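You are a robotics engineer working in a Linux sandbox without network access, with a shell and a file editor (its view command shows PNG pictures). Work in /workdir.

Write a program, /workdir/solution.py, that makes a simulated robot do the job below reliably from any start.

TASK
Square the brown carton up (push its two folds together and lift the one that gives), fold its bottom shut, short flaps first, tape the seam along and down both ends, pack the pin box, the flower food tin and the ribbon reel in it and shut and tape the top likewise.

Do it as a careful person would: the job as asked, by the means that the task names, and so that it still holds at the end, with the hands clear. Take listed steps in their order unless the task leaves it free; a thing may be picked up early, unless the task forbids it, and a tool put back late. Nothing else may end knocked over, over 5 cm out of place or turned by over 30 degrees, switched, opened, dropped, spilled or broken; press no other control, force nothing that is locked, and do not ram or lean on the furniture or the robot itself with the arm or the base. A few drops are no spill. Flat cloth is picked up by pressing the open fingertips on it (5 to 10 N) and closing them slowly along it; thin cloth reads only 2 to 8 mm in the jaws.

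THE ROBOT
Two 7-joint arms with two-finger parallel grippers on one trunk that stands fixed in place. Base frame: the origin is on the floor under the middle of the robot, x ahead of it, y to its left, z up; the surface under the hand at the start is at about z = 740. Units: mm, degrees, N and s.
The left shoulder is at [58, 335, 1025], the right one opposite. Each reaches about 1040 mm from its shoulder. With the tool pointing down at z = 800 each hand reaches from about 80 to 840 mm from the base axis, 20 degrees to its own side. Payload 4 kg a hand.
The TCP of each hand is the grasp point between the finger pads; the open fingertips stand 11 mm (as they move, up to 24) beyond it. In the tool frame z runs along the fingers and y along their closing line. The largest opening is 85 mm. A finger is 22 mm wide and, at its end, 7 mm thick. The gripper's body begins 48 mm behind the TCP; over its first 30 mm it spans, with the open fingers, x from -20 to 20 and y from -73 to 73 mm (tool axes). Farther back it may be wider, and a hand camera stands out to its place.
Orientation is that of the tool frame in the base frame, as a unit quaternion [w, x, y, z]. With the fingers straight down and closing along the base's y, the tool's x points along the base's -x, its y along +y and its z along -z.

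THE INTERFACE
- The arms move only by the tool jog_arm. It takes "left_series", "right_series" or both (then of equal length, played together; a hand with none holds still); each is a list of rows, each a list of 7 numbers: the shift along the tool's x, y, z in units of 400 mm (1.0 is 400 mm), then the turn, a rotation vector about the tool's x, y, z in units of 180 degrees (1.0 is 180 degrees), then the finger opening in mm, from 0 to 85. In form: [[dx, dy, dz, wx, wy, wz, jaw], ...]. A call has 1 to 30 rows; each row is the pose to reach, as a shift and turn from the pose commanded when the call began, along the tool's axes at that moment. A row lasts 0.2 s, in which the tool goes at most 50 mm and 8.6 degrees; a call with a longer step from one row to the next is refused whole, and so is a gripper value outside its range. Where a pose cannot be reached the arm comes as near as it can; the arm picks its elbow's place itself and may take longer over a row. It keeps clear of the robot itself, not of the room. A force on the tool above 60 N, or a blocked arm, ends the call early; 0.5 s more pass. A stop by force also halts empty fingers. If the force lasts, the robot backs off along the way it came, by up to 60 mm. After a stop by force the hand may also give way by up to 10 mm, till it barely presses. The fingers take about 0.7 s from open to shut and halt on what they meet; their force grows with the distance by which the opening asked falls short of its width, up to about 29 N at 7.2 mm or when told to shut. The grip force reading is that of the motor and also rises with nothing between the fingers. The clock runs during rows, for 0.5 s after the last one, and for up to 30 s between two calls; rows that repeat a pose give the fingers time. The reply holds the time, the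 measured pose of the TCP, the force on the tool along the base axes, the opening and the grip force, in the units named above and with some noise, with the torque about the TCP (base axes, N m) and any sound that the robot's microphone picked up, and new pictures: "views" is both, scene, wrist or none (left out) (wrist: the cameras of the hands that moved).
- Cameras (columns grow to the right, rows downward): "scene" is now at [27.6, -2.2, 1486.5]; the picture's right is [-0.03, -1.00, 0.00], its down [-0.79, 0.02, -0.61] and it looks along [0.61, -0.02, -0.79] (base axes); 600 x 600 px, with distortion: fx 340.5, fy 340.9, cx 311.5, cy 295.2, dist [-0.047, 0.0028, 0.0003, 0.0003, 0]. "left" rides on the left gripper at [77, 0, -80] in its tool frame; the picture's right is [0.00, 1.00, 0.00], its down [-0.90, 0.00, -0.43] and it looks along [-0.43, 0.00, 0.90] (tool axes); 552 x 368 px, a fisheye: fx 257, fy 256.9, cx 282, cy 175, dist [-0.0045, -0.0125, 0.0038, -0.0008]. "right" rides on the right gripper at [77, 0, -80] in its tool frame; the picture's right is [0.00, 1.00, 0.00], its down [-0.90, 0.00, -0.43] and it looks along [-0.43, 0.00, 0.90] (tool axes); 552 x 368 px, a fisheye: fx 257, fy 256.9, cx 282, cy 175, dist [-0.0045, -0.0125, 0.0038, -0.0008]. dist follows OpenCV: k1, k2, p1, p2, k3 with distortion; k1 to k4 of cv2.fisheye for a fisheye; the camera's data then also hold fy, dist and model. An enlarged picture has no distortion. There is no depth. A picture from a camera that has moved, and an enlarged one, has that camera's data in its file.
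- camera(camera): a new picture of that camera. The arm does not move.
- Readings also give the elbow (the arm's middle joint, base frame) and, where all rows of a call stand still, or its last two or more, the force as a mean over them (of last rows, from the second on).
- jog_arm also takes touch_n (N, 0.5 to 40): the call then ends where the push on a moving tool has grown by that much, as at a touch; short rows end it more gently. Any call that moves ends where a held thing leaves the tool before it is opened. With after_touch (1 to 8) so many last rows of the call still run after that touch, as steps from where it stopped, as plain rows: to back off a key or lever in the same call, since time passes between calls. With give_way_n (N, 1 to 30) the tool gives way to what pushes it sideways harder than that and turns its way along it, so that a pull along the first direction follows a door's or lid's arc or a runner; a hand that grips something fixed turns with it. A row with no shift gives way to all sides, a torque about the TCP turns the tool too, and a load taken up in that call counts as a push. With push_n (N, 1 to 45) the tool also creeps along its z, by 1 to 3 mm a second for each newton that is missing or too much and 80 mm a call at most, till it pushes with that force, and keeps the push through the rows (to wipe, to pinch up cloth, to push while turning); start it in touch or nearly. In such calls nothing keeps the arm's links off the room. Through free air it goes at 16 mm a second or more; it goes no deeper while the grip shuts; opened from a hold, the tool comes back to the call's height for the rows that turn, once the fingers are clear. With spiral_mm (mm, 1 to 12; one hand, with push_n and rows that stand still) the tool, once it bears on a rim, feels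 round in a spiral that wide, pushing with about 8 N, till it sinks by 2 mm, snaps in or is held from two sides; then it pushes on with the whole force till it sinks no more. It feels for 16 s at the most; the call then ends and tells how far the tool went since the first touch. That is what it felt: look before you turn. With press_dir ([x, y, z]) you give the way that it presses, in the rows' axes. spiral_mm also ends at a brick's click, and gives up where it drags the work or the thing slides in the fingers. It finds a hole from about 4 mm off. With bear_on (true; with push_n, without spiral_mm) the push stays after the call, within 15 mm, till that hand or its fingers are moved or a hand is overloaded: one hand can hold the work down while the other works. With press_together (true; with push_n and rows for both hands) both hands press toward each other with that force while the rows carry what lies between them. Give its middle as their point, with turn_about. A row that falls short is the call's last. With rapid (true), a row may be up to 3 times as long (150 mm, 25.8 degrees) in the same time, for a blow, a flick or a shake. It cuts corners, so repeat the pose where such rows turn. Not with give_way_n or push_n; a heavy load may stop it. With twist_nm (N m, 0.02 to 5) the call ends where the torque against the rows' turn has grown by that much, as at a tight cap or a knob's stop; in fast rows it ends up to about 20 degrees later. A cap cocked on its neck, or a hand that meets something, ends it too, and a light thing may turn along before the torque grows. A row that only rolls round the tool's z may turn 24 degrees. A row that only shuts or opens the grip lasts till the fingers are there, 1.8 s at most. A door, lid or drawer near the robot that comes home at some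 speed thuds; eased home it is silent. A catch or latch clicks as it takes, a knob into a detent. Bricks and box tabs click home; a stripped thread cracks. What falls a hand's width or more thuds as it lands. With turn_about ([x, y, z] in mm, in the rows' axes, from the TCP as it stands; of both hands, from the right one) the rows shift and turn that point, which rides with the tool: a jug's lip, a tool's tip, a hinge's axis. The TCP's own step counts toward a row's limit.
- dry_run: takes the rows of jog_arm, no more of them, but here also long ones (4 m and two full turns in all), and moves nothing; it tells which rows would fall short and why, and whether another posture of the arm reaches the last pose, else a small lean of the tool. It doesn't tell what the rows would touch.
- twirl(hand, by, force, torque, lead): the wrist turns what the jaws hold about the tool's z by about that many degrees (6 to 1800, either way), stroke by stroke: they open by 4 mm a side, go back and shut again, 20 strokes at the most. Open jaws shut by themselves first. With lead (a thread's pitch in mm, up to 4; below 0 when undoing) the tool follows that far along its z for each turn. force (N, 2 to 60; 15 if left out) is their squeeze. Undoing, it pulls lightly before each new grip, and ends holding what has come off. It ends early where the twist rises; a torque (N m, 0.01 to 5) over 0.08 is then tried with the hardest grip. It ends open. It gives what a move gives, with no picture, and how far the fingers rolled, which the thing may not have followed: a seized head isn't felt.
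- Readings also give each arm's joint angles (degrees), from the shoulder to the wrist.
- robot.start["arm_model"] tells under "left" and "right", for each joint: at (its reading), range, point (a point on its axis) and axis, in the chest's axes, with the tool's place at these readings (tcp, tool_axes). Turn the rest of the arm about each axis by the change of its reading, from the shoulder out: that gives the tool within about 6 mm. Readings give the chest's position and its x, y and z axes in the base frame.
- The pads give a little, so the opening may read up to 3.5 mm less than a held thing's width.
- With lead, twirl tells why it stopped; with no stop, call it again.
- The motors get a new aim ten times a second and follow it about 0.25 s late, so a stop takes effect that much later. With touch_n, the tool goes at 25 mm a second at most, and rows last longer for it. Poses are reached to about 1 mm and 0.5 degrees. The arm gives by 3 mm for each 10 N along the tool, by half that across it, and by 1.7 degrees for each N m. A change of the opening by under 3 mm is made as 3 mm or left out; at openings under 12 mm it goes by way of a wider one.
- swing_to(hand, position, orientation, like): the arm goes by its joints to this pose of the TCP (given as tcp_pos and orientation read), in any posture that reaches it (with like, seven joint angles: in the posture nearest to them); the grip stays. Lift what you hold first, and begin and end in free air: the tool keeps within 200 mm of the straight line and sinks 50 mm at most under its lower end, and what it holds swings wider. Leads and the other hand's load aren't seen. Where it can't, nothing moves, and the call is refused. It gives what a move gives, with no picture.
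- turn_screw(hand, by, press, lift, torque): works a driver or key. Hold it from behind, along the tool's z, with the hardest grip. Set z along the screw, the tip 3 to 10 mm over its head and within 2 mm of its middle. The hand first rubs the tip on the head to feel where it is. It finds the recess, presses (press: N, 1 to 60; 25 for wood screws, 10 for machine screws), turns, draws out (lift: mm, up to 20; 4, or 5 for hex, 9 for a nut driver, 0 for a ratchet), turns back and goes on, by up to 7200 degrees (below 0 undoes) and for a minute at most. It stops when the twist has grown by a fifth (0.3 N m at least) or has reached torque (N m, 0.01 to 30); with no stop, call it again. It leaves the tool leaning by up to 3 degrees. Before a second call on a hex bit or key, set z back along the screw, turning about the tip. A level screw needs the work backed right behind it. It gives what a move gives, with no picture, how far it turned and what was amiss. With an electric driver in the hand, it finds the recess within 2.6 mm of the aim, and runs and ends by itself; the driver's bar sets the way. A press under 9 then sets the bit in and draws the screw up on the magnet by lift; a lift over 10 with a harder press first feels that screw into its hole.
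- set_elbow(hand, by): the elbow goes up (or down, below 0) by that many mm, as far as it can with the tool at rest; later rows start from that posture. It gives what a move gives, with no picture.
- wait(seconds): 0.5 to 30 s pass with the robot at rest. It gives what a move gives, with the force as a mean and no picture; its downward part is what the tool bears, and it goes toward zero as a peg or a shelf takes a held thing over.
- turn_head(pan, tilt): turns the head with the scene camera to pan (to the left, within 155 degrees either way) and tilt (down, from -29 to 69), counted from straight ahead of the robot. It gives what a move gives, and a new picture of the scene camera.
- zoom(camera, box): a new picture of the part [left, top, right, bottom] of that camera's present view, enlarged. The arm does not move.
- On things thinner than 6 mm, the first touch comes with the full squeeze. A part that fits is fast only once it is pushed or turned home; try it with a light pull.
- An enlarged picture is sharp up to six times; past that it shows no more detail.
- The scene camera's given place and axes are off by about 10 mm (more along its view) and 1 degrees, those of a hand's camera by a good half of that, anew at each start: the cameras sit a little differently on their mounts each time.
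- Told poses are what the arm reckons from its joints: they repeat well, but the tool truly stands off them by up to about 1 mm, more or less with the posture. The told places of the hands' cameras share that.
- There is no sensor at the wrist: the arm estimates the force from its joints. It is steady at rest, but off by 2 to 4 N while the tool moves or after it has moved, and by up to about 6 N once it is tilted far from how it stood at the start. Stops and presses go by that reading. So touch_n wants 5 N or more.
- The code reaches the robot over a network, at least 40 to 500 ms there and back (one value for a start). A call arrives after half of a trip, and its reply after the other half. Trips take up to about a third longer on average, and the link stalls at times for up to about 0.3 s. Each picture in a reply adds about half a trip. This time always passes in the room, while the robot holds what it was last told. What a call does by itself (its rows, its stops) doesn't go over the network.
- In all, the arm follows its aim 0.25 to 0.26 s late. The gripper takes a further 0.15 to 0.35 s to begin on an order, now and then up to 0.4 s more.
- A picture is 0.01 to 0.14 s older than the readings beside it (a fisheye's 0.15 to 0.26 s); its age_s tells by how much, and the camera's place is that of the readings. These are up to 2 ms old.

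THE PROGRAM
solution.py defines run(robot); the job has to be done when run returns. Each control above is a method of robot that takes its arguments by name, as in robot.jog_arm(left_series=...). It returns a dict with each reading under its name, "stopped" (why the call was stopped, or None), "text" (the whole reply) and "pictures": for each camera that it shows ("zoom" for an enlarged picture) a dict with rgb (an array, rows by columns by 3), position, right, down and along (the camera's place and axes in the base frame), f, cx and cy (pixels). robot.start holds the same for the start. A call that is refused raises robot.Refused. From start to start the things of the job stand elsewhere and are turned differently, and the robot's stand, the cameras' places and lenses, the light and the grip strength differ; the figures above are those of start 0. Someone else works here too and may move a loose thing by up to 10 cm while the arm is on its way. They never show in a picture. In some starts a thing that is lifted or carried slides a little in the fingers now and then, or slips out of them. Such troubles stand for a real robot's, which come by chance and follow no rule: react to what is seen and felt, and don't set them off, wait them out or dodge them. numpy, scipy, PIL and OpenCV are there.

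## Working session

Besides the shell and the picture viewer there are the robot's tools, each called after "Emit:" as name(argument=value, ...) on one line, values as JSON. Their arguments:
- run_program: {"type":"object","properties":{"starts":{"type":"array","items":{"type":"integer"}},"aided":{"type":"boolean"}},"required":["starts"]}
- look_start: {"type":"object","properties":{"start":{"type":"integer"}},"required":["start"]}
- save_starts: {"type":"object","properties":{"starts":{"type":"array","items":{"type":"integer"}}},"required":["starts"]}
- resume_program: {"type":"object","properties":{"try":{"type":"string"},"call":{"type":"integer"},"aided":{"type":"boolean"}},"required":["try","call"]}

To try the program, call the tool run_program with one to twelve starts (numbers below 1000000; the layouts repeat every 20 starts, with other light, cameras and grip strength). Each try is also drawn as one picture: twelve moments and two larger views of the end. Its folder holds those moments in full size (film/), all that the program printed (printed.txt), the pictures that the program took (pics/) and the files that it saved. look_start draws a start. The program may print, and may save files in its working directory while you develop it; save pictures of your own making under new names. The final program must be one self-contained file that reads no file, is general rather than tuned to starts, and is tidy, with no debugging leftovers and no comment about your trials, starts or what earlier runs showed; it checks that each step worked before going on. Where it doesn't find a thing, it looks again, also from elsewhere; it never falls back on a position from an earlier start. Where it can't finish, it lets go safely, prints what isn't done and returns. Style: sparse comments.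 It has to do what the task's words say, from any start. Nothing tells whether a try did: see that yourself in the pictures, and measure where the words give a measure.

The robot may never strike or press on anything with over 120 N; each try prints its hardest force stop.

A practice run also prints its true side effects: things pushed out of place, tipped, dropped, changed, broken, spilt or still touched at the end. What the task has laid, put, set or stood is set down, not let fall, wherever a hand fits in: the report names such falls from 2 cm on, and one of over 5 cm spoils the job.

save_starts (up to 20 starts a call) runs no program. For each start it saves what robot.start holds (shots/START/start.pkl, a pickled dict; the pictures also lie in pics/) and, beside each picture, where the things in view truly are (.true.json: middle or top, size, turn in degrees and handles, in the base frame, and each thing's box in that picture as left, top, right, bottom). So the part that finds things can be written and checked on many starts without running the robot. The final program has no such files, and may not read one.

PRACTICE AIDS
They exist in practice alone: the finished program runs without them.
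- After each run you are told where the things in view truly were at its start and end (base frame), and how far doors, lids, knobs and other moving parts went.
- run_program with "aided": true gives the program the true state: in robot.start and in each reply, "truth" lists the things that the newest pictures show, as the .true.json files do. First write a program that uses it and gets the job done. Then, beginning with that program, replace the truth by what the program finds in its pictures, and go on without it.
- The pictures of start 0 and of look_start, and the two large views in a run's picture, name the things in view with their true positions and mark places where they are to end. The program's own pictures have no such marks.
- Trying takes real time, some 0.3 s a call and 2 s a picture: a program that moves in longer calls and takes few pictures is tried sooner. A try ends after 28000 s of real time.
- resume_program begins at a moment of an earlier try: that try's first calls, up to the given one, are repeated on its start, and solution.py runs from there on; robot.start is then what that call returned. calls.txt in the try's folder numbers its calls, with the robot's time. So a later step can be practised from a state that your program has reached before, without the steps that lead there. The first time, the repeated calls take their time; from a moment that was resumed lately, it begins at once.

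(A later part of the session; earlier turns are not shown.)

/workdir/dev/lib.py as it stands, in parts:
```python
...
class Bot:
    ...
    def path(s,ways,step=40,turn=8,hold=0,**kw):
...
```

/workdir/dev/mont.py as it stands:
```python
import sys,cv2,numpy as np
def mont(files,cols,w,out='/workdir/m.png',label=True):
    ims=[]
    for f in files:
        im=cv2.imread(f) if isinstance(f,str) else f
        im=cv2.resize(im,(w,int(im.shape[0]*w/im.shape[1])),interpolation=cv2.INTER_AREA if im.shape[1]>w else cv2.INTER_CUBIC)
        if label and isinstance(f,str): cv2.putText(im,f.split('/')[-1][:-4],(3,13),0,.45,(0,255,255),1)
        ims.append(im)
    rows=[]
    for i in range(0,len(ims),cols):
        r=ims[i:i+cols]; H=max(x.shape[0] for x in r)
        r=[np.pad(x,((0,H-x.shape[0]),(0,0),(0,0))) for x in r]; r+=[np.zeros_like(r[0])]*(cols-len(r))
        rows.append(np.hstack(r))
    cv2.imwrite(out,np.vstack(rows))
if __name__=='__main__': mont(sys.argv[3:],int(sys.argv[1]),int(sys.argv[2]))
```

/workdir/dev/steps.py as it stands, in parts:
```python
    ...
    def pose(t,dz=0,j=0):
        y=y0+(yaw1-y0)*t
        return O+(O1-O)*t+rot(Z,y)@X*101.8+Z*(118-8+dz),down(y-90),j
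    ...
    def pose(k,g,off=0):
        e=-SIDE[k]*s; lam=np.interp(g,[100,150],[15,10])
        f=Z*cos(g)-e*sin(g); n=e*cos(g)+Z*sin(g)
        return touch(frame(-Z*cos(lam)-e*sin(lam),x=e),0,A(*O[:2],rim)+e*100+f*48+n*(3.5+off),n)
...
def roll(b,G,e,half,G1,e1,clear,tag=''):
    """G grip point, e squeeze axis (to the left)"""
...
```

View /workdir/m.png

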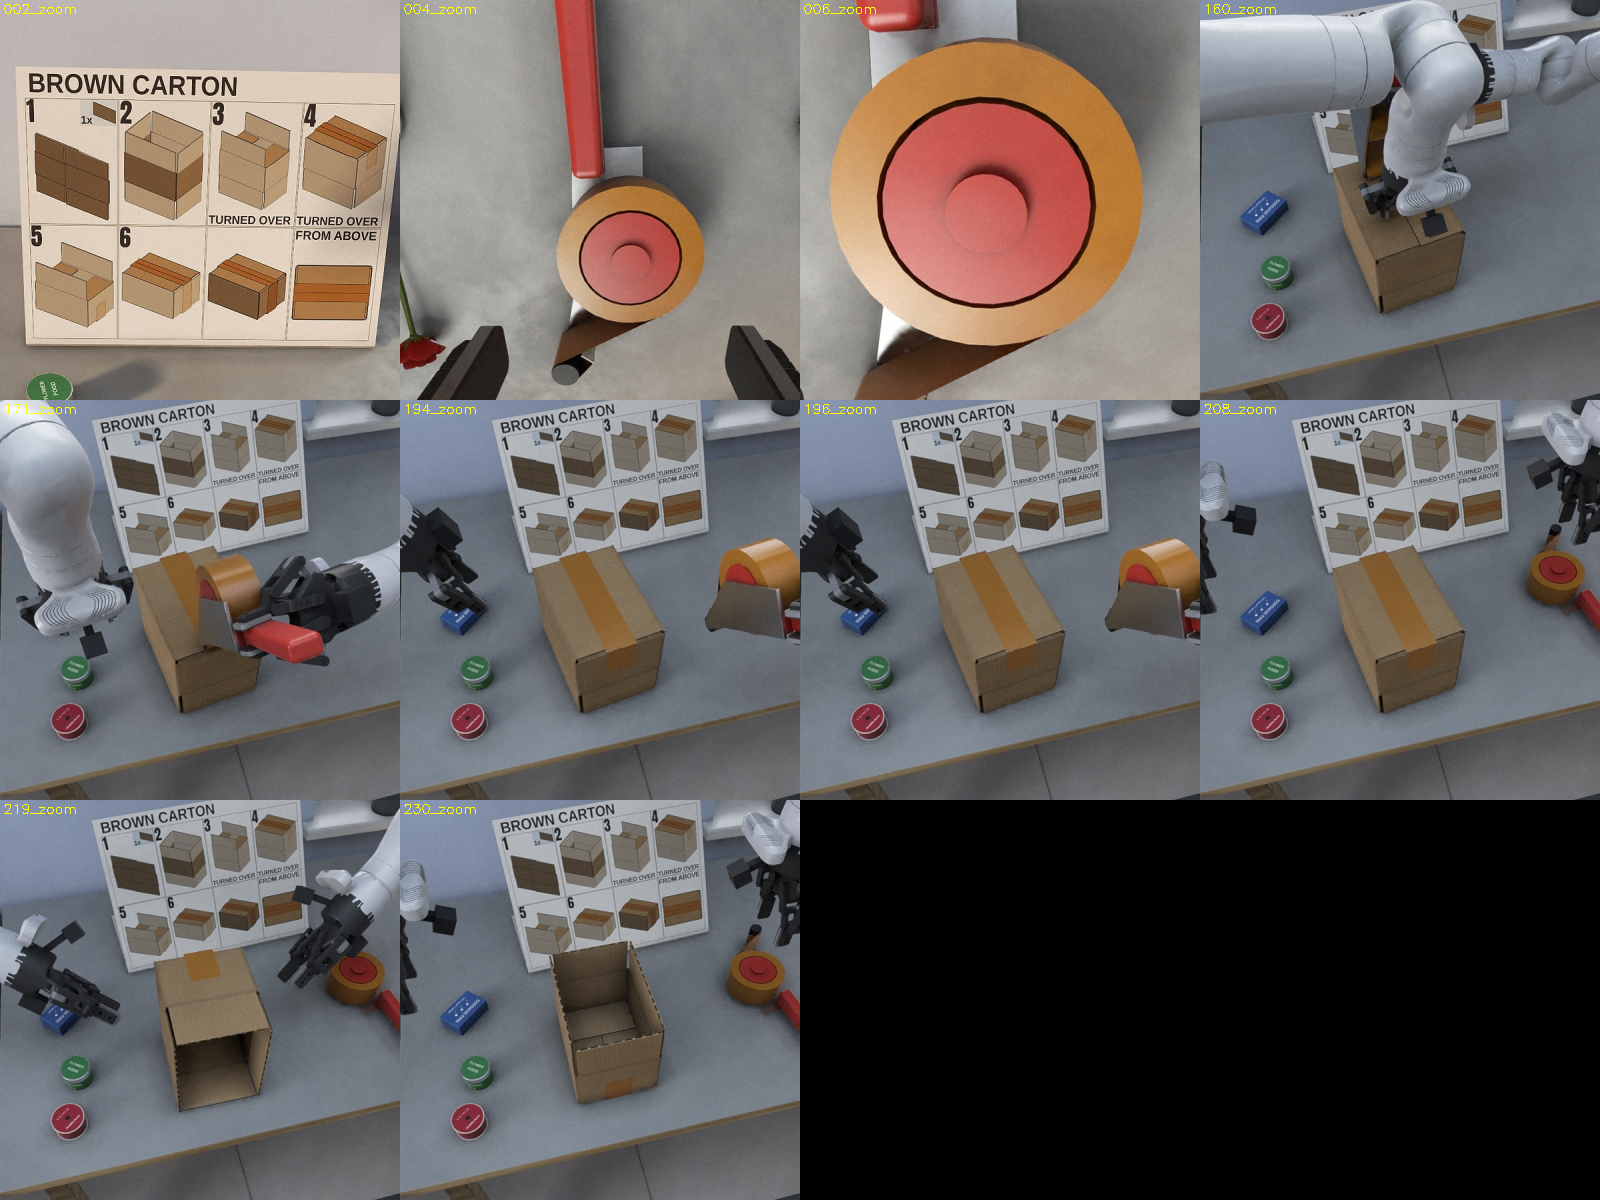

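```bash
mkdir -p /workdir/dev/parts; cd /workdir/dev/parts; cat > a_base.py <<'E'
"""Square a flat carton up, tape its bottom, pack three things in it and tape its top."""
import re
from collections import namedtuple

import cv2
import numpy as np
from scipy import ndimage
from scipy.optimize import least_squares
from scipy.spatial.transform import Rotation

X, Y, Z = np.eye(3)
TABLE = 740.0
SIDE = {'left': 1, 'right': -1}

Pose = namedtuple('Pose', 'p R jaw')
Place = namedtuple('Place', 'p R')


class Failed(Exception):
    """A step did not have the result that it should have."""


# ---------------------------------------------------------------- geometry

def vec(*values):
    return np.array(values, float)


def cos(degrees):
    return np.cos(np.radians(degrees))


def sin(degrees):
    return np.sin(np.radians(degrees))


def norm(v):
    return np.linalg.norm(v, axis=-1)


def unit(v):
    return v / norm(v)[..., None]


def at_height(p, z):
    return vec(p[0], p[1], z)


def heading(v):
    return np.degrees(np.arctan2(v[1], v[0]))


def direction(yaw):
    return vec(cos(yaw), sin(yaw), 0)


def wrap(degrees, middle=0):
    return (degrees - middle + 180) % 360 + middle - 180


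def toward(v, way):
    """v or its opposite, whichever points more along way."""
    return v if v @ way >= 0 else -v


def turned(rotvec):
    return Rotation.from_rotvec(rotvec).as_matrix()


def rot(axis, degrees):
    return turned(unit(axis) * np.radians(degrees))


def rotvec(R):
    return Rotation.from_matrix(R).as_rotvec()


def frame(z, x):
    z = unit(z)
    x = unit(x - z * (x @ z))
    return np.column_stack([x, np.cross(z, x), z])


def down(yaw):
    return frame(-Z, -direction(yaw))


def leaning(way, degrees, camera):
    """Fingers down but tipped toward way, with the hand's camera on the given side."""
    return frame(way * sin(degrees) - Z * cos(degrees), camera)


def tip_length(jaw):
    return np.sqrt(57.15 ** 2 - (jaw / 2 - 5) ** 2) - 32.1 - 0.6 * (1 - jaw / 85)


def touching(R, jaw, point, normal):
    """The pose in which the fingertips just touch a face at this point."""
    half = 11 * abs(normal @ R[:, 0]) + (jaw / 2 + 7) * abs(normal @ R[:, 1])
    return Pose(point + normal * half - R[:, 2] * tip_length(jaw), R, jaw)


def shifted(pose, by):
    return pose._replace(p=pose.p + by)


E
cat > b_models.py <<'E'
# ---------------------------------------------------------------- shapes

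PLAIN, CARD, TAPE, RED, BLUE, GREEN, DARK, WHITE = range(8)


class Prism:
    """A convex outline drawn out along z. A model is a list of these."""

    def __init__(self, colour, outline, low, high, origin=np.zeros(3), axes=np.eye(3)):
        self.colour = colour
        a, b = (origin + np.c_[outline, np.full(len(outline), z)] @ axes.T for z in (low, high))
        after = np.roll(np.arange(len(a)), -1)
        self.edges = [*zip(a, a[after]), *zip(b, b[after]), *zip(a, b)]
        sides = unit(np.cross(a[after] - a, axes[:, 2]))
        sides *= np.sign(sides[0] @ (a[0] - a.mean(0)))
        self.normals = np.vstack([sides, -axes[:, 2], axes[:, 2]])
        self.offsets = (self.normals * np.vstack([a, a[0], b[0]])).sum(1)


def rectangle(x0, x1, y0, y1):
    return [(x0, y0), (x1, y0), (x1, y1), (x0, y1)]


def circle(radius, x=0, y=0):
    return [(x + radius * cos(a), y + radius * sin(a)) for a in range(0, 360, 15)]


def link(a, b, radius):
    along = heading(np.subtract(b, a))
    return [(end[0] + radius * cos(along + turn + k), end[1] + radius * sin(along + turn + k))
            for end, turn in ((b, 0), (a, 180)) for k in (-90, -45, 0, 45, 90)]


# The carton's axes: u along its seams, h from bottom to top, d across; the origin is its middle.
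HALF_U, HALF_D, BOARD, FLAP = 100, 70, 3.5, 71
HINGE = {'short': 47, 'long': 51}
BOTTOM, TOP = -1, 1


def carton_model(skew, folds):
    """skew is 90 when it is square; folds holds four flap angles for either end."""
    rise = 2 * HALF_D * vec(cos(skew), 0, sin(skew))
    left, right = vec(-HALF_U, 0, -HALF_D), vec(HALF_U, 0, -HALF_D)
    corners = [left, right, right + rise, left + rise]
    model = []
    for i, kind in enumerate(('long', 'short') * 2):
        a, b = corners[i], corners[(i + 1) % 4]
        along, half = unit(b - a), norm(b - a) / 2
        out = np.cross(Y, along)
        middle = (a + b + out * BOARD) / 2
        wall = rectangle(-half, half, -HINGE[kind], HINGE[kind])
        model.append(Prism(CARD, wall, -BOARD / 2, BOARD / 2, middle, np.c_[along, Y, out]))
        for end in (BOTTOM, TOP):
            way = end * Y * cos(folds[end][i]) - out * sin(folds[end][i])
            model.append(Prism(CARD, rectangle(BOARD - half, half - BOARD, 0, FLAP), -BOARD / 2, BOARD / 2,
                               middle + end * Y * HINGE[kind], np.c_[along, way, np.cross(along, way)]))
    return model


# The gun's axes: x from handle to nose, z along its roll, upward as it lies on its side plate.
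ROLLER, ROLLER_RADIUS = vec(141.5, -50.5, 0), 12
GUN_GRIP, GUN_HEIGHT = vec(-48, -17, -1), 29
GUN = [Prism(RED, rectangle(-153, -30, -28, -6), -20, 18),
       Prism(TAPE, circle(55, 35, 7.5), -24, 24),
       Prism(RED, circle(37, 35, 7.5), -24, 24.5),
       Prism(PLAIN, circle(ROLLER_RADIUS, *ROLLER[:2]), -25, 25)]

CALIBRATION_JAW = 58
FINGERS = [Prism(colour, np.array(outline) * (1, side), -half, half, axes=np.c_[Z, Y, -X])
           for side in (1, -1) for colour, half, outline in (
               (DARK, 18, link((-77.7, 61.8), (-30.4, 54.6), 5.7)),
               (DARK, 19, link((-75.6, 13.1), (-24, 36.1), 6)),
               (DARK, 13, [(-36, 48.4), (-24.4, 52.5), (-21, 42.9), (-33.6, 39.8)]),
               (DARK, 7, rectangle(-30, 13, 36, 42.5)),
               (PLAIN, 11, rectangle(-18.6, 19.7, 28.5, 36)),
               (DARK, 15, [(-77, 0), (-77, 40), (-49.6, 18), (-47.5, 15), (-47.5, 0)]))]

LEAFLET_WIDTH = 420
LEAFLET = [Prism(WHITE, rectangle(-LEAFLET_WIDTH / 2, LEAFLET_WIDTH / 2, 0, 297), -1, 0,
                 axes=frame(Z * sin(20) - X * cos(20), -Y))]


E
cat > c_vision.py <<'E'
# ---------------------------------------------------------------- finding things in pictures

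def cast(model, eye, rays):
    """Depth, face normal and colour of what each ray meets first."""
    depth, normal, colour = np.full(len(rays), 1e6), np.zeros_like(rays), np.full(len(rays), PLAIN)
    for prism in model:
        slope = rays @ prism.normals.T + 1e-12
        reach = (prism.offsets - prism.normals @ eye) / slope
        enter = np.where(slope < 0, reach, -np.inf)
        near = enter.max(1)
        hit = (near < np.where(slope > 0, reach, np.inf).min(1)) & (near < depth)
        depth[hit], normal[hit], colour[hit] = near[hit], prism.normals[enter.argmax(1)[hit]], prism.colour
    return depth, normal, colour


def visible_edges(model, eye, spacing):
    """Points on the edges that show from eye, the way across each, and the colours on both sides."""
    a, b = np.array([edge for prism in model for edge in prism.edges]).transpose(1, 0, 2)
    counts = np.maximum(1, norm(b - a) / spacing).astype(int)
    share = np.concatenate([(np.arange(n) + 0.5) / n for n in counts])
    along = np.repeat(b - a, counts, 0)
    points = np.repeat(a, counts, 0) + along * share[:, None]
    across = unit(np.cross(along, points - eye))
    (d1, n1, c1), (d2, n2, c2) = (cast(model, eye, unit(points + across * k - eye)) for k in (0.6, -0.6))
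    differ = (c1 != c2) | (abs(d1 - d2) > 12) | ((n1 * n2).sum(1) < 0.9)
    keep = differ & (abs(np.minimum(d1, d2) - norm(points - eye)) < 3.5)
    return points[keep], across[keep], c1[keep], c2[keep]


def ramp(value, none, full):
    return np.clip((value - none) / (full - none), 0, 1)


def blurred(image, sigma):
    return cv2.GaussianBlur(image, (0, 0), sigma)


def gradient(image):
    return np.stack([cv2.Sobel(image, -1, 1, 0), cv2.Sobel(image, -1, 0, 1)], -1) / 8


class Picture:
    """An enlarged picture. white is the table's colour; mount corrects the camera's given pose."""

    def __init__(self, shot, white=None, mount=np.zeros(6)):
        axes = np.column_stack([shot['right'], shot['down'], shot['along']])
        self.eye = np.array(shot['position']) + axes @ mount[:3]
        self.axes = axes @ turned(np.radians(mount[3:]))
        self.f, self.centre = shot['f'], vec(shot['cx'], shot['cy'])
        rgb = blurred(shot['rgb'].astype(np.float32), 0.8) + 2
        self.rgb = rgb / np.float32(np.median(rgb) if white is None else white)
        self.fields = {}

    def project(self, points):
        local = (points - self.eye) @ self.axes
        return self.centre + self.f * local[..., :2] / local[..., 2:]

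    def sample(self, image, points):
        pixels = self.project(np.atleast_2d(points) if points.ndim > 2 else points[None])
        values = cv2.remap(image, pixels.astype(np.float32), None, cv2.INTER_LINEAR)
        return values if points.ndim > 2 else values[0]

    def mask(self, colour):
        r, g, b = self.rgb.transpose(2, 0, 1)
        light = (r + g + b) / 3
        warm, purple = (r - b) / (3 * light), (r - 2 * g + b) / (3 * light)
        ramps = {CARD: ((warm, .06, .13), (purple, .18, .1)),
                 TAPE: ((warm, .24, .32), (purple, .18, .1)),
                 RED: ((purple, .1, .22),),
                 BLUE: ((warm, -.1, -.2),),
                 GREEN: ((purple, -.1, -.22),),
                 DARK: ((light, .62, .45),),
                 WHITE: ((light, 1.1, 1.4),)}[colour]
        return np.prod([ramp(*arguments) for arguments in ramps], 0)

    def field(self, colour, sigma):
        """The slope of a colour's mask or, for PLAIN, the doubled direction of any edge."""
        key = colour, round(sigma, 1)
        if key not in self.fields:
            if colour != PLAIN:
                self.fields[key] = gradient(blurred(self.mask(colour), sigma)) * (2.5 * sigma)
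            else:
                slope = gradient(np.log(self.rgb))
                gx, gy = slope[..., 0], slope[..., 1]
                scale = blurred((gx * gx + gy * gy).sum(2), 3) + 0.02 ** 2
                doubled = np.dstack([(gx * gx - gy * gy).sum(2), (2 * gx * gy).sum(2)]) / scale[..., None]
                self.fields[key] = blurred(doubled, sigma) * (0.4 * sigma)
        return self.fields[key]

    def agreement(self, model, place, blur):
        """Points on the model's edges, and a function that tells how well sets of them match the picture."""
        points, across, outer, inner = visible_edges(model, (self.eye - place.p) @ place.R, max(3, 1.2 * blur))
        points, across = points @ place.R.T + place.p, across @ place.R.T
        nx, ny = unit(self.project(points + across) - self.project(points)).T
        sigma = max(1.2, blur * self.f / norm(place.p - self.eye))
        weights = {PLAIN: np.c_[nx * nx - ny * ny, 2 * nx * ny] / len(points)}
        borders = max(1, np.sum(outer != inner))
        for colour in {*outer, *inner} - {PLAIN}:
            sign = (outer == colour) * 1.0 - (inner == colour)
            weights[colour] = np.c_[nx, ny] * sign[:, None] * min(1, blur / 3) / borders

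        def match(sets):
            return sum(np.einsum('hnk,nk->h', self.sample(self.field(colour, sigma), sets), weight)
                       for colour, weight in weights.items())
        return points, match

    def score(self, model, place):
        points, match = self.agreement(model, place, 2)
        return match(points[None])[0]

    def fit(self, model, place, reach, turn, plane=np.eye(3)):
        """Slide and turn the model in a plane, coarse to fine, till its edges lie on the picture's."""
        step = np.clip(reach / 6, 2, 9)
        while step > 0.3:
            points, match = self.agreement(model, place, step * 0.8)
            middle = points.mean(0)
            notch = np.degrees(step / norm(points - middle).max())
            shifts = step * np.arange(-(reach // step), reach // step + 1)
            shifts = np.dstack(np.meshgrid(shifts, shifts)).reshape(-1, 2) @ plane[:, :2].T
            options = []
            for degrees in notch * np.arange(-(turn // notch), turn // notch + 1):
                R = rot(plane[:, 2], degrees)
                scores = match((points - middle) @ R.T + middle + shifts[:, None])
                options.append((scores.max(), R, shifts[scores.argmax()]))
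            _, R, shift = max(options, key=lambda option: option[0])
            place = Place(middle + R @ (place.p - middle) + shift, R @ place.R)
            reach, turn, step = step * 1.25, min(turn, notch * 1.25), step / 2.5
        return place


E
cd /workdir; cat > dev/build.sh <<'E'
cd /workdir/dev; cat parts/[a-z]_*.py > prog.py
E
sh dev/build.sh; cat > dev/vis.py <<'E'
import sys,json,pickle,glob,time; sys.path.insert(0,'/workdir/dev')
from prog import *
import prog
np.set_printoptions(precision=1, suppress=True, linewidth=200)
def load(path):
    c=json.load(open(path[:-4]+'.json')); c['rgb']=cv2.imread(path)[:,:,::-1].copy(); return c
def q2m(q): return Rotation.from_quat(np.roll(q,-1)).as_matrix()
COL={PLAIN:(255,255,0),CARD:(0,255,0),TAPE:(0,255,255),RED:(255,0,255),BLUE:(0,128,255),GREEN:(0,0,255),DARK:(0,255,0),WHITE:(0,0,255)}
def draw(shot,pic,items,scale=1,im=None):
    if im is None: im=cv2.resize(shot['rgb'][:,:,::-1],None,fx=scale,fy=scale,interpolation=cv2.INTER_CUBIC)
    for model,place in items:
        pts,ac,a,b=visible_edges(model,(pic.eye-place.p)@place.R,4)
        uv=(pic.project(pts@place.R.T+place.p)+.5)*scale-.5
        for p,x,y in zip(uv,a,b):
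            if abs(p).max()<5000: cv2.circle(im,(int(round(p[0])),int(round(p[1]))),0 if scale<1.5 else 1,COL[max(x,y) if x!=y else PLAIN],-1)
    return im
E
cat > /tmp/a.py <<'E'
import sys; sys.path.insert(0,'/workdir/dev')
from vis import *
from mont import mont
log=pickle.load(open('/workdir/runs/035_start0/log.pkl','rb'))
l=[l for l in log if l['tag']=='gx'][0]; pic=Picture(l['cam'])
pl=Place(np.array(l['r']['left_tcp_pos']),q2m(l['r']['left_orientation']))
t=time.time(); f=pic.fit(FINGERS,pl,45,4,frame(pl.p-pic.eye,Y)); print(f.p-pl.p,np.degrees(rotvec(f.R@pl.R.T)),pic.score(FINGERS,f),time.time()-t)
ims=[draw(l['cam'],pic,[(FINGERS,f)],2)]
white=np.median(log[0]['cam']['rgb'][250:330,380:420].reshape(-1,3),0); print(white)
for i in (1,-1):
    l=log[i]; pic=Picture(l['cam'],white); c=l['truth']['brown carton']
    pl=Place(vec(*c['centre'][:2],813.5),rot(Z,c['yaw'])); m=carton_model(2,{-1:[0]*4,1:[0]*4})
    t=time.time(); f=pic.fit(m,pl,40,10); print(f.p-pl.p,np.degrees(rotvec(f.R@pl.R.T)),pic.score(m,f),time.time()-t)
    g=Place(f.p+f.R[:,0]*140,rot(Z,180)@f.R); g=pic.fit(m,g,5,2); print(pic.score(m,g))
    ims.append(draw(l['cam'],pic,[(m,f)],2))
l=log[0]; pic=Picture(l['cam'],white); c=l['truth']['red tape gun']; pl=Place(vec(*c['centre']),rot(Z,c['yaw']))
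t=time.time(); f=pic.fit(GUN,pl,40,10); print(f.p-pl.p,np.degrees(rotvec(f.R@pl.R.T)),pic.score(GUN,f),time.time()-t)
c=l['truth']['carton leaflet']; print(c)
pl=Place(vec(*c['centre'][:2],740)-X*50,np.eye(3)); g=pic.fit(LEAFLET,pl,60,20); print(g.p,heading(g.R[:,0]),pic.score(LEAFLET,g))
ims.append(draw(l['cam'],pic,[(GUN,f),(LEAFLET,g)],2))
mont(ims,2,900)
E
python3 /tmp/a.py; cut -c1-200 runs/01[3456]_start2/printed.txt
```

```text
[ 2.2 11.9 -0.5] [ 0.8 -0.2 -1. ] 0.6753694457407385 0.5921554565429688
[158. 159. 156.]
[14.7 17.7  0. ] [ 0.   0.  -0.9] 1.215391547763824 0.798588752746582
1.0332659531181592
[13.1 16.5  0. ] [ 0.   0.  -1.2] 1.1163772108588714 0.5737967491149902
0.9610309084226889
[-2.4 27.   0. ] [ 0.   0.  -0.8] 0.5088268267561475 0.4501504898071289
[25] 30 | l [584  12 758] F[ 3.5  9.6 -0.3] w71 | r [ 530 -332  828] F[ -2.6 -10.3   2.9] w71
      rw=31 bw=148 lw=31 lbf=0 rbf=0 fbf=0 bbf=0 ltf=0 rtf=0 ftf=0 btf=0 bro:[567.0, -101.0, 742.0] y-98.0 t0 ins:[523.0, -95.0, 814.0] y-98.0 tNone
[29] 60 | l [585  17 760] F[ 2.1  3.8 -2.3] w71 | r [ 537 -285  874] F[-3.8 -7.3  8.9] w72
      rw=60 bw=120 lw=60 lbf=0 rbf=0 fbf=0 bbf=0 ltf=0 rtf=0 ftf=0 btf=0 bro:[567.0, -100.0, 745.0] y-98.0 t2 ins:[522.0, -96.0, 817.0] y-98.0 tNone
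[32] 90 | l [584  19 760] F[ 3.1  1.9 -3.1] w71 | r [ 548 -213  896] F[-3.7 -4.6 19.2] w72
      rw=93 bw=87 lw=93 lbf=0 rbf=0 fbf=0 bbf=0 ltf=0 rtf=0 ftf=0 btf=0 bro:[567.0, -100.0, 747.0] y-98.0 t3 ins:[522.0, -97.0, 819.0] y-98.0 tNone
    rel  rw=56 bw=123 lw=56 lbf=0 rbf=0 fbf=0 bbf=0 ltf=0 rtf=0 ftf=0 btf=0 bro:[566.0, -100.0, 747.0] y-99.0 t3 ins:[521.0, -97.0, 819.0] y-99.0 tNone
[39] press | r [ 542 -250  880] F[-0.3 -1.   2.3] w70
[43] 88 | r [ 553 -183  902] F[-0.1 -2.1  0.3] w70
      rw=38 bw=141 lw=38 lbf=0 rbf=0 fbf=0 bbf=0 ltf=0 rtf=0 ftf=0 btf=0 bro:[565.0, -101.0, 742.0] y-99.0 t0 ins:[521.0, -94.0, 813.0] y-99.0 tNone
[48] 110 | r [ 561 -127  894] F[-0.5 -0.9  0.9] w70
      rw=38 bw=141 lw=38 lbf=0 rbf=0 fbf=0 bbf=0 ltf=0 rtf=0 ftf=0 btf=0 bro:[565.0, -101.0, 742.0] y-99.0 t0 ins:[521.0, -94.0, 813.0] y-99.0 tNone
[52] back | r [ 553 -179  902] F[-0.2  0.1  1.4] w70
    rel  rw=38 bw=141 lw=38 lbf=0 rbf=0 fbf=0 bbf=0 ltf=0 rtf=0 ftf=0 btf=0 bro:[565.0, -101.0, 742.0] y-99.0 t0 ins:[521.0, -94.0, 813.0] y-99.0 tNone
[67] 120 | r [ 565 -105  883] F[ 1.2 -1.6  0.5] w70
      rw=37 bw=142 lw=37 lbf=0 rbf=0 fbf=0 bbf=0 ltf=0 rtf=0 ftf=0 btf=0 bro:[565.0, -101.0, 742.0] y-99.0 t0 ins:[521.0, -94.0, 813.0] y-99.0 tNone
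[72] back | r [ 553 -179  903] F[ 0.3 -0.6  0.3] w70
    rel  rw=37 bw=142 lw=37 lbf=0 rbf=0 fbf=0 bbf=0 ltf=0 rtf=0 ftf=0 btf=0 bro:[565.0, -101.0, 742.0] y-99.0 t0 ins:[521.0, -94.0, 813.0] y-99.0 tNone
state /workdir/runs/013_start2/state_37.5.pkl
[44]  | r [ 527 -348  845] F[-0.6 -0.4  1.9] w30
      rw=38 bw=141 lw=38 lbf=0 rbf=0 fbf=0 bbf=0 ltf=0 rtf=0 ftf=0 bro:[565.0, -101.0, 742.0] y-99.0 t0 ins:[521.0, -94.0, 813.0] y-99.0 tNone
[46]  | r [ 533 -301  828] F[-2.6 -1.1  1.6] w30
[51] 90 | r [ 550 -198  884] F[-2.4 -4.   6.8] w49
      rw=89 bw=90 lw=89 lbf=0 rbf=0 fbf=0 bbf=0 ltf=0 rtf=0 ftf=0 btf=0 bro:[566.0, -102.0, 742.0] y-99.0 t0 ins:[522.0, -95.0, 813.0] y-99.0 tNone
[72]  | r [ 550 -198  882] F[-1.9 -3.   2.4] w56
[77] 30 | r [ 532 -312  812] F[-1.9 -0.5  2.3] w26
    rel  rw=30 bw=149 lw=30 lbf=0 rbf=0 fbf=0 bbf=0 ltf=0 rtf=0 ftf=0 bro:[566.0, -98.0, 742.0] y-99.0 t0 ins:[522.0, -91.0, 813.0] y-99.0 tNone
[85] 90 | r [ 549 -198  882] F[-1.1 -0.8  1.5] w56
[91] 125 | r [ 562 -122  862] F[-0.1 -3.4  2.4] w67
      rw=55 bw=124 lw=55 lbf=0 rbf=0 fbf=0 bbf=0 ltf=0 rtf=0 ftf=0 btf=0 bro:[586.0, 23.0, 742.0] y-99.0 t0 ins:[541.0, 30.0, 813.0] y-99.0 tNone
[97] 55 | r [ 538 -273  855] F[-1.5  0.2  1.8] w38
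    rel  rw=43 bw=137 lw=43 lbf=0 rbf=0 fbf=0 bbf=0 ltf=0 rtf=0 btf=0 bro:[585.0, 23.0, 742.0] y-99.0 t0 ins:[541.0, 30.0, 813.0] y-99.0 tNone
state /workdir/runs/014_start2/state_51.2.pkl
[53] -4 | r [ 550 -200  881] F[-2.6 -1.9  5.7] w56
[55] -6 | r [ 550 -201  880] F[-1.9 -1.7  2.7] w57 STOP stopped in row 3 (right hand): the held thing left the tool
[56] -8 | r [ 551 -199  880] F[-3.9 -3.2 13.1] w58
[62] 105 | r [ 557 -162  879] F[-1.1  1.7 13.4] w56
      rw=107 bw=72 lw=107 lbf=0 rbf=0 fbf=0 bbf=0 ltf=0 rtf=0 ftf=0 btf=0 bro:[567.0, -101.0, 742.0] y-99.0 t0
[66] 125 | r [ 563 -122  858] F[0.1 0.4 3.8] w66
      rw=127 bw=52 lw=127 lbf=0 rbf=0 fbf=0 bbf=0 ltf=0 rtf=0 ftf=0 btf=0 bro:[567.0, -101.0, 742.0] y-99.0 t0
[69] 110 | r [ 558 -154  880] F[-0.5  0.7  2.4] w62
      rw=103 bw=77 lw=103 lbf=0 rbf=0 fbf=0 bbf=0 ltf=0 rtf=0 ftf=0 btf=0 bro:[568.0, -91.0, 742.0] y-99.0 t0 ins:[524.0, -84.0, 813.0] y-99.0 tNone
[72] 100 | r [ 555 -176  884] F[-0.9  1.   0.6] w59
      rw=90 bw=89 lw=90 lbf=0 rbf=0 fbf=0 bbf=0 ltf=0 rtf=0 ftf=0 btf=0 bro:[569.0, -85.0, 742.0] y-99.0 t0 ins:[525.0, -79.0, 813.0] y-99.0 tNone
[75] 90 | r [ 551 -198  885] F[-0.9  0.3 -0.2] w56
      rw=79 bw=100 lw=79 lbf=0 rbf=0 fbf=0 bbf=0 ltf=0 rtf=0 ftf=0 btf=0 bro:[569.0, -83.0, 742.0] y-99.0 t0 ins:[525.0, -76.0, 813.0] y-99.0 tNone
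[78] 80 | r [ 547 -221  882] F[-0.8  0.5  0.4] w53
      rw=73 bw=106 lw=73 lbf=0 rbf=0 fbf=0 bbf=0 ltf=0 rtf=0 ftf=0 btf=0 bro:[569.0, -83.0, 742.0] y-99.0 t0 ins:[525.0, -76.0, 813.0] y-99.0 tNone
    rel  rw=73 bw=106 lw=73 lbf=0 rbf=0 fbf=0 bbf=0 ltf=0 rtf=0 ftf=0 btf=0 bro:[569.0, -83.0, 742.0] y-99.0 t0 ins:[525.0, -76.0, 813.0] y-99.0 tNone
state /workdir/runs/015_start2/state_66.3.pkl
[70] 140 | r [570 -99 847] F[-4.7 -5.5 21.3] w72
      rw=135 bw=45 lw=135 lbf=0 rbf=0 fbf=0 bbf=0 ltf=0 rtf=0 ftf=0 btf=0 bro:[570.0, -99.0, 742.0] y-99.0 t0 ins:[526.0, -92.0, 813.0] y-99.0 tNone
135.0
[72] 110 | r [ 565 -113  850] F[-0.1 -0.9  0.9] w66 STOP stopped in row 5 (right hand): the held thing left the tool
[75] 90 | r [ 552 -198  880] F[0.3 0.2 5.4] w56
      rw=93 bw=86 lw=93 lbf=0 rbf=0 fbf=0 bbf=0 ltf=0 rtf=0 ftf=0 btf=0 bro:[567.0, -107.0, 742.0] y-98.0 t0 ins:[523.0, -101.0, 813.0] y-98.0 tNone
    rel  rw=89 bw=90 lw=89 lbf=0 rbf=0 fbf=0 bbf=0 ltf=0 rtf=0 ftf=0 btf=0 bro:[567.0, -107.0, 742.0] y-98.0 t0 ins:[523.0, -101.0, 813.0] y-98.0 tNone
89.1
    rel  rw=89 bw=90 lw=89 lbf=0 rbf=0 fbf=0 bbf=0 ltf=0 rtf=0 btf=0 bro:[567.0, -107.0, 742.0] y-98.0 t0 ins:[523.0, -101.0, 813.0] y-98.0 tNone
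89.1
right wall [100.1   0.7   3. ] [103.1   1.1  74. ]
left wall [-97.   -1.2 144. ] [-100.    -1.7   74. ]
right bottom flap [103.4 -45.4  73. ] [104.1 -81.7  73. ]
left bottom flap [-99.7 -48.2  74. ] [-99.2 -83.5  74. ]
left top flap [-101.4   45.7   74. ] [-100.9   81.2   74. ]
right top flap [102.8  47.7  73. ] [102.3  83.   73. ]
back wall [102.1   1.  143. ] [  2.    0.3 145. ]
back bottom flap [  3.  -51.2 145. ] [  3.6 -86.5 145. ]
back top flap [  2.1  50.9 145. ] [  1.5  86.3 145. ]
front bottom flap [  0.9 -50.5   2. ] [  1.6 -86.8   2. ]Traceback (most recent call last):
  File "/tmp/a.py", line 18, in <module>
    c=l['truth']['carton leaflet']; print(c)
      ~~~~~~~~~~^^^^^^^^^^^^^^^^^^
KeyError: 'carton leaflet'
```

View /workdir/m.png

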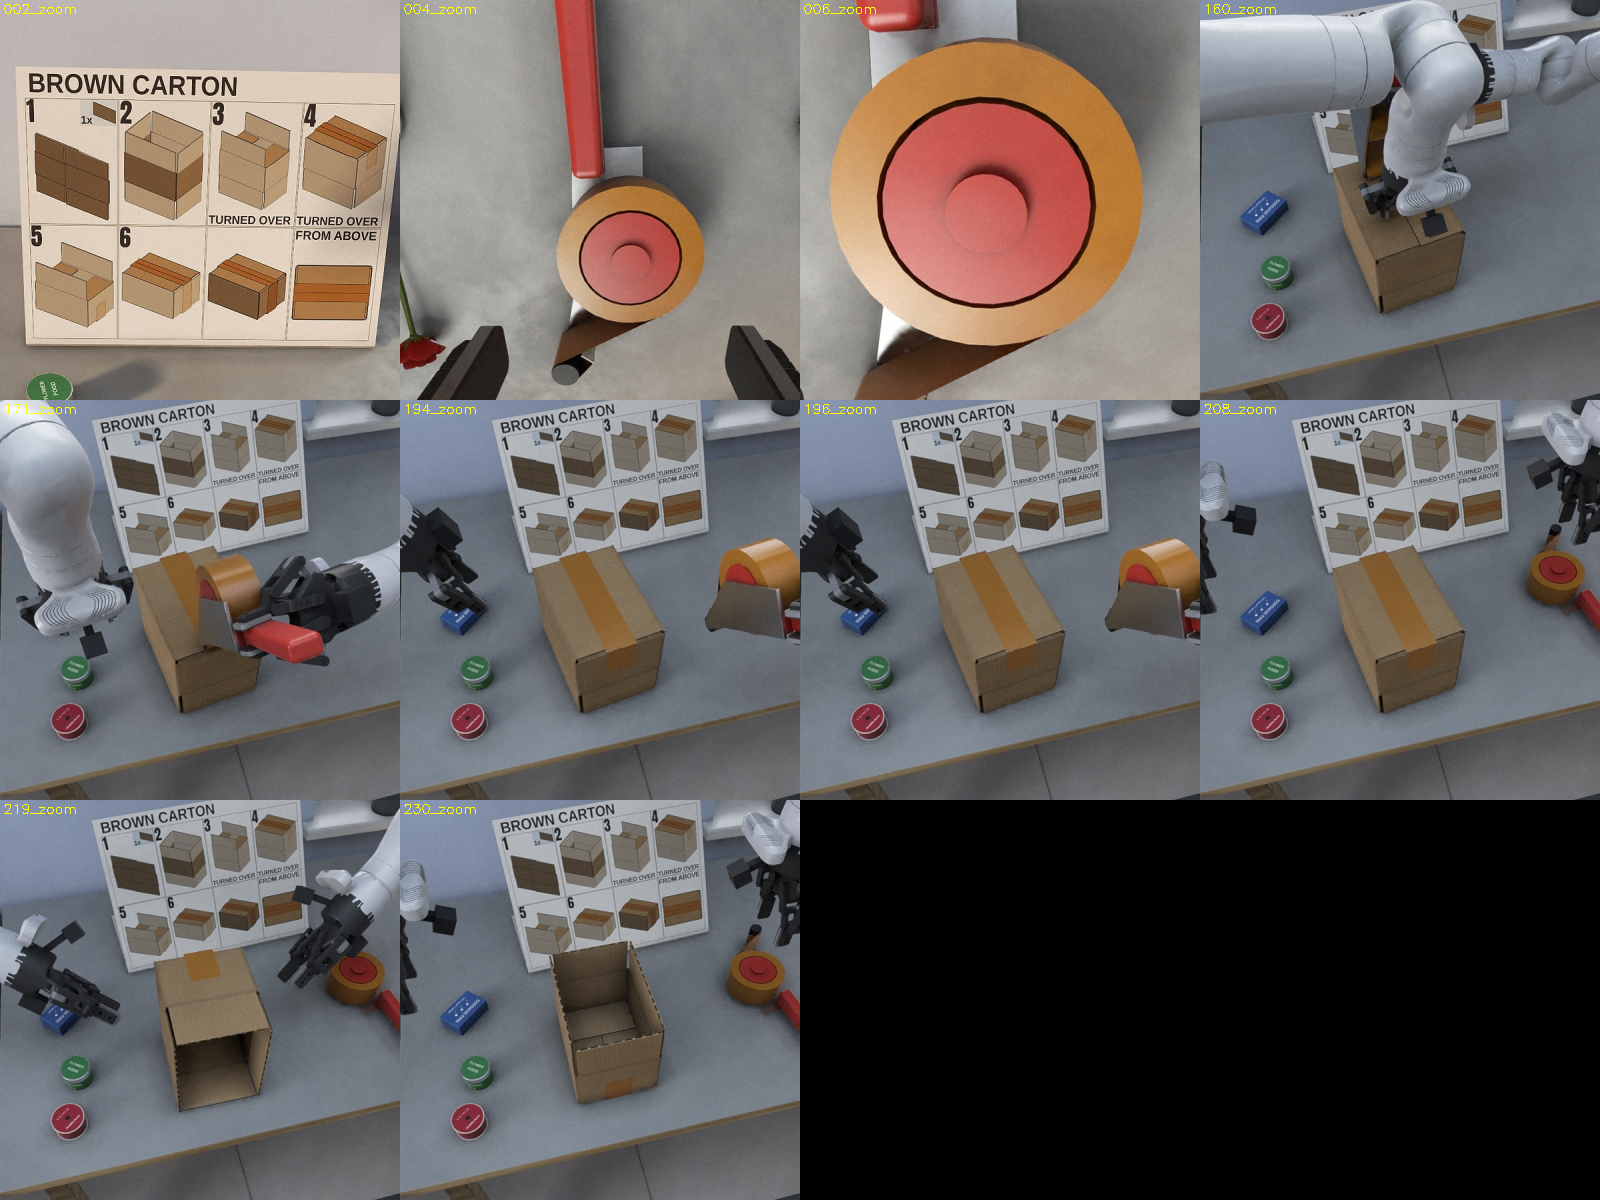

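```bash
cd /workdir; sed -i "s/^c=l\['truth'\]\['carton leaflet'\]; print(c)/c={'centre':[883,-95,873]}/; s/-X\*50,np.eye(3))/-X*80,np.eye(3))/" /tmp/a.py; python3 /tmp/a.py; python3 - <<'E'
import json,glob
for s in (0,2,13): 
    t=json.load(open(glob.glob(f'/workdir/shots/{s}/pics/*scene.true.json')[0]))
    print([ (o['name'],o.get('centre'),o.get('size'),o.get('yaw')) for o in t['things'] if 'brown' not in o['name']])
E
```

```text
[ 2.2 11.9 -0.5] [ 0.8 -0.2 -1. ] 0.6753694457407385 0.6193192005157471
[158. 159. 156.]
[14.7 17.7  0. ] [ 0.   0.  -0.9] 1.215391547763824 0.7255070209503174
1.0332659531181592
[13.1 16.5  0. ] [ 0.   0.  -1.2] 1.1163772108588714 0.5377564430236816
0.9610309084226889
[-2.4 27.   0. ] [ 0.   0.  -0.8] 0.5088268267561475 0.4135606288909912
[795.6 -86.4 740. ] -2.0028756978975517 0.45674459319648175
[('pin box', [419.0, 228.0, 754.0], [80.0, 50.0, 28.0], 4.0), ('flower food tin', [679.0, 79.0, 760.0], [52.0, 52.0, 40.0], 15.0), ('ribbon reel', [563.0, 179.0, 755.0], [54.0, 54.0, 30.0], -91.0), ('red tape gun', [548.0, -420.0, 769.0], [307.0, 125.0, 58.0], 3.0), ('carton leaflet', [883.0, -95.0, 873.0], [420.0, 193.0, 265.0], -89.0)]
[('pin box', [639.0, 122.0, 754.0], [80.0, 50.0, 28.0], 135.0), ('flower food tin', [490.0, 107.0, 760.0], [52.0, 52.0, 40.0], -126.0), ('ribbon reel', [401.0, 127.0, 755.0], [54.0, 54.0, 30.0], 130.0), ('red tape gun', [536.0, -480.0, 769.0], [307.0, 125.0, 58.0], 8.0), ('carton leaflet', [836.0, -218.0, 873.0], [420.0, 193.0, 265.0], -86.0)]
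[('pin box', [368.0, 156.0, 754.0], [80.0, 50.0, 28.0], -93.0), ('flower food tin', [541.0, 117.0, 760.0], [52.0, 52.0, 40.0], 106.0), ('ribbon reel', [456.0, 149.0, 755.0], [54.0, 54.0, 30.0], -159.0), ('red tape gun', [536.0, -392.0, 769.0], [307.0, 125.0, 58.0], -5.0), ('carton leaflet', [811.0, -71.0, 873.0], [420.0, 193.0, 265.0], -83.0)]
```

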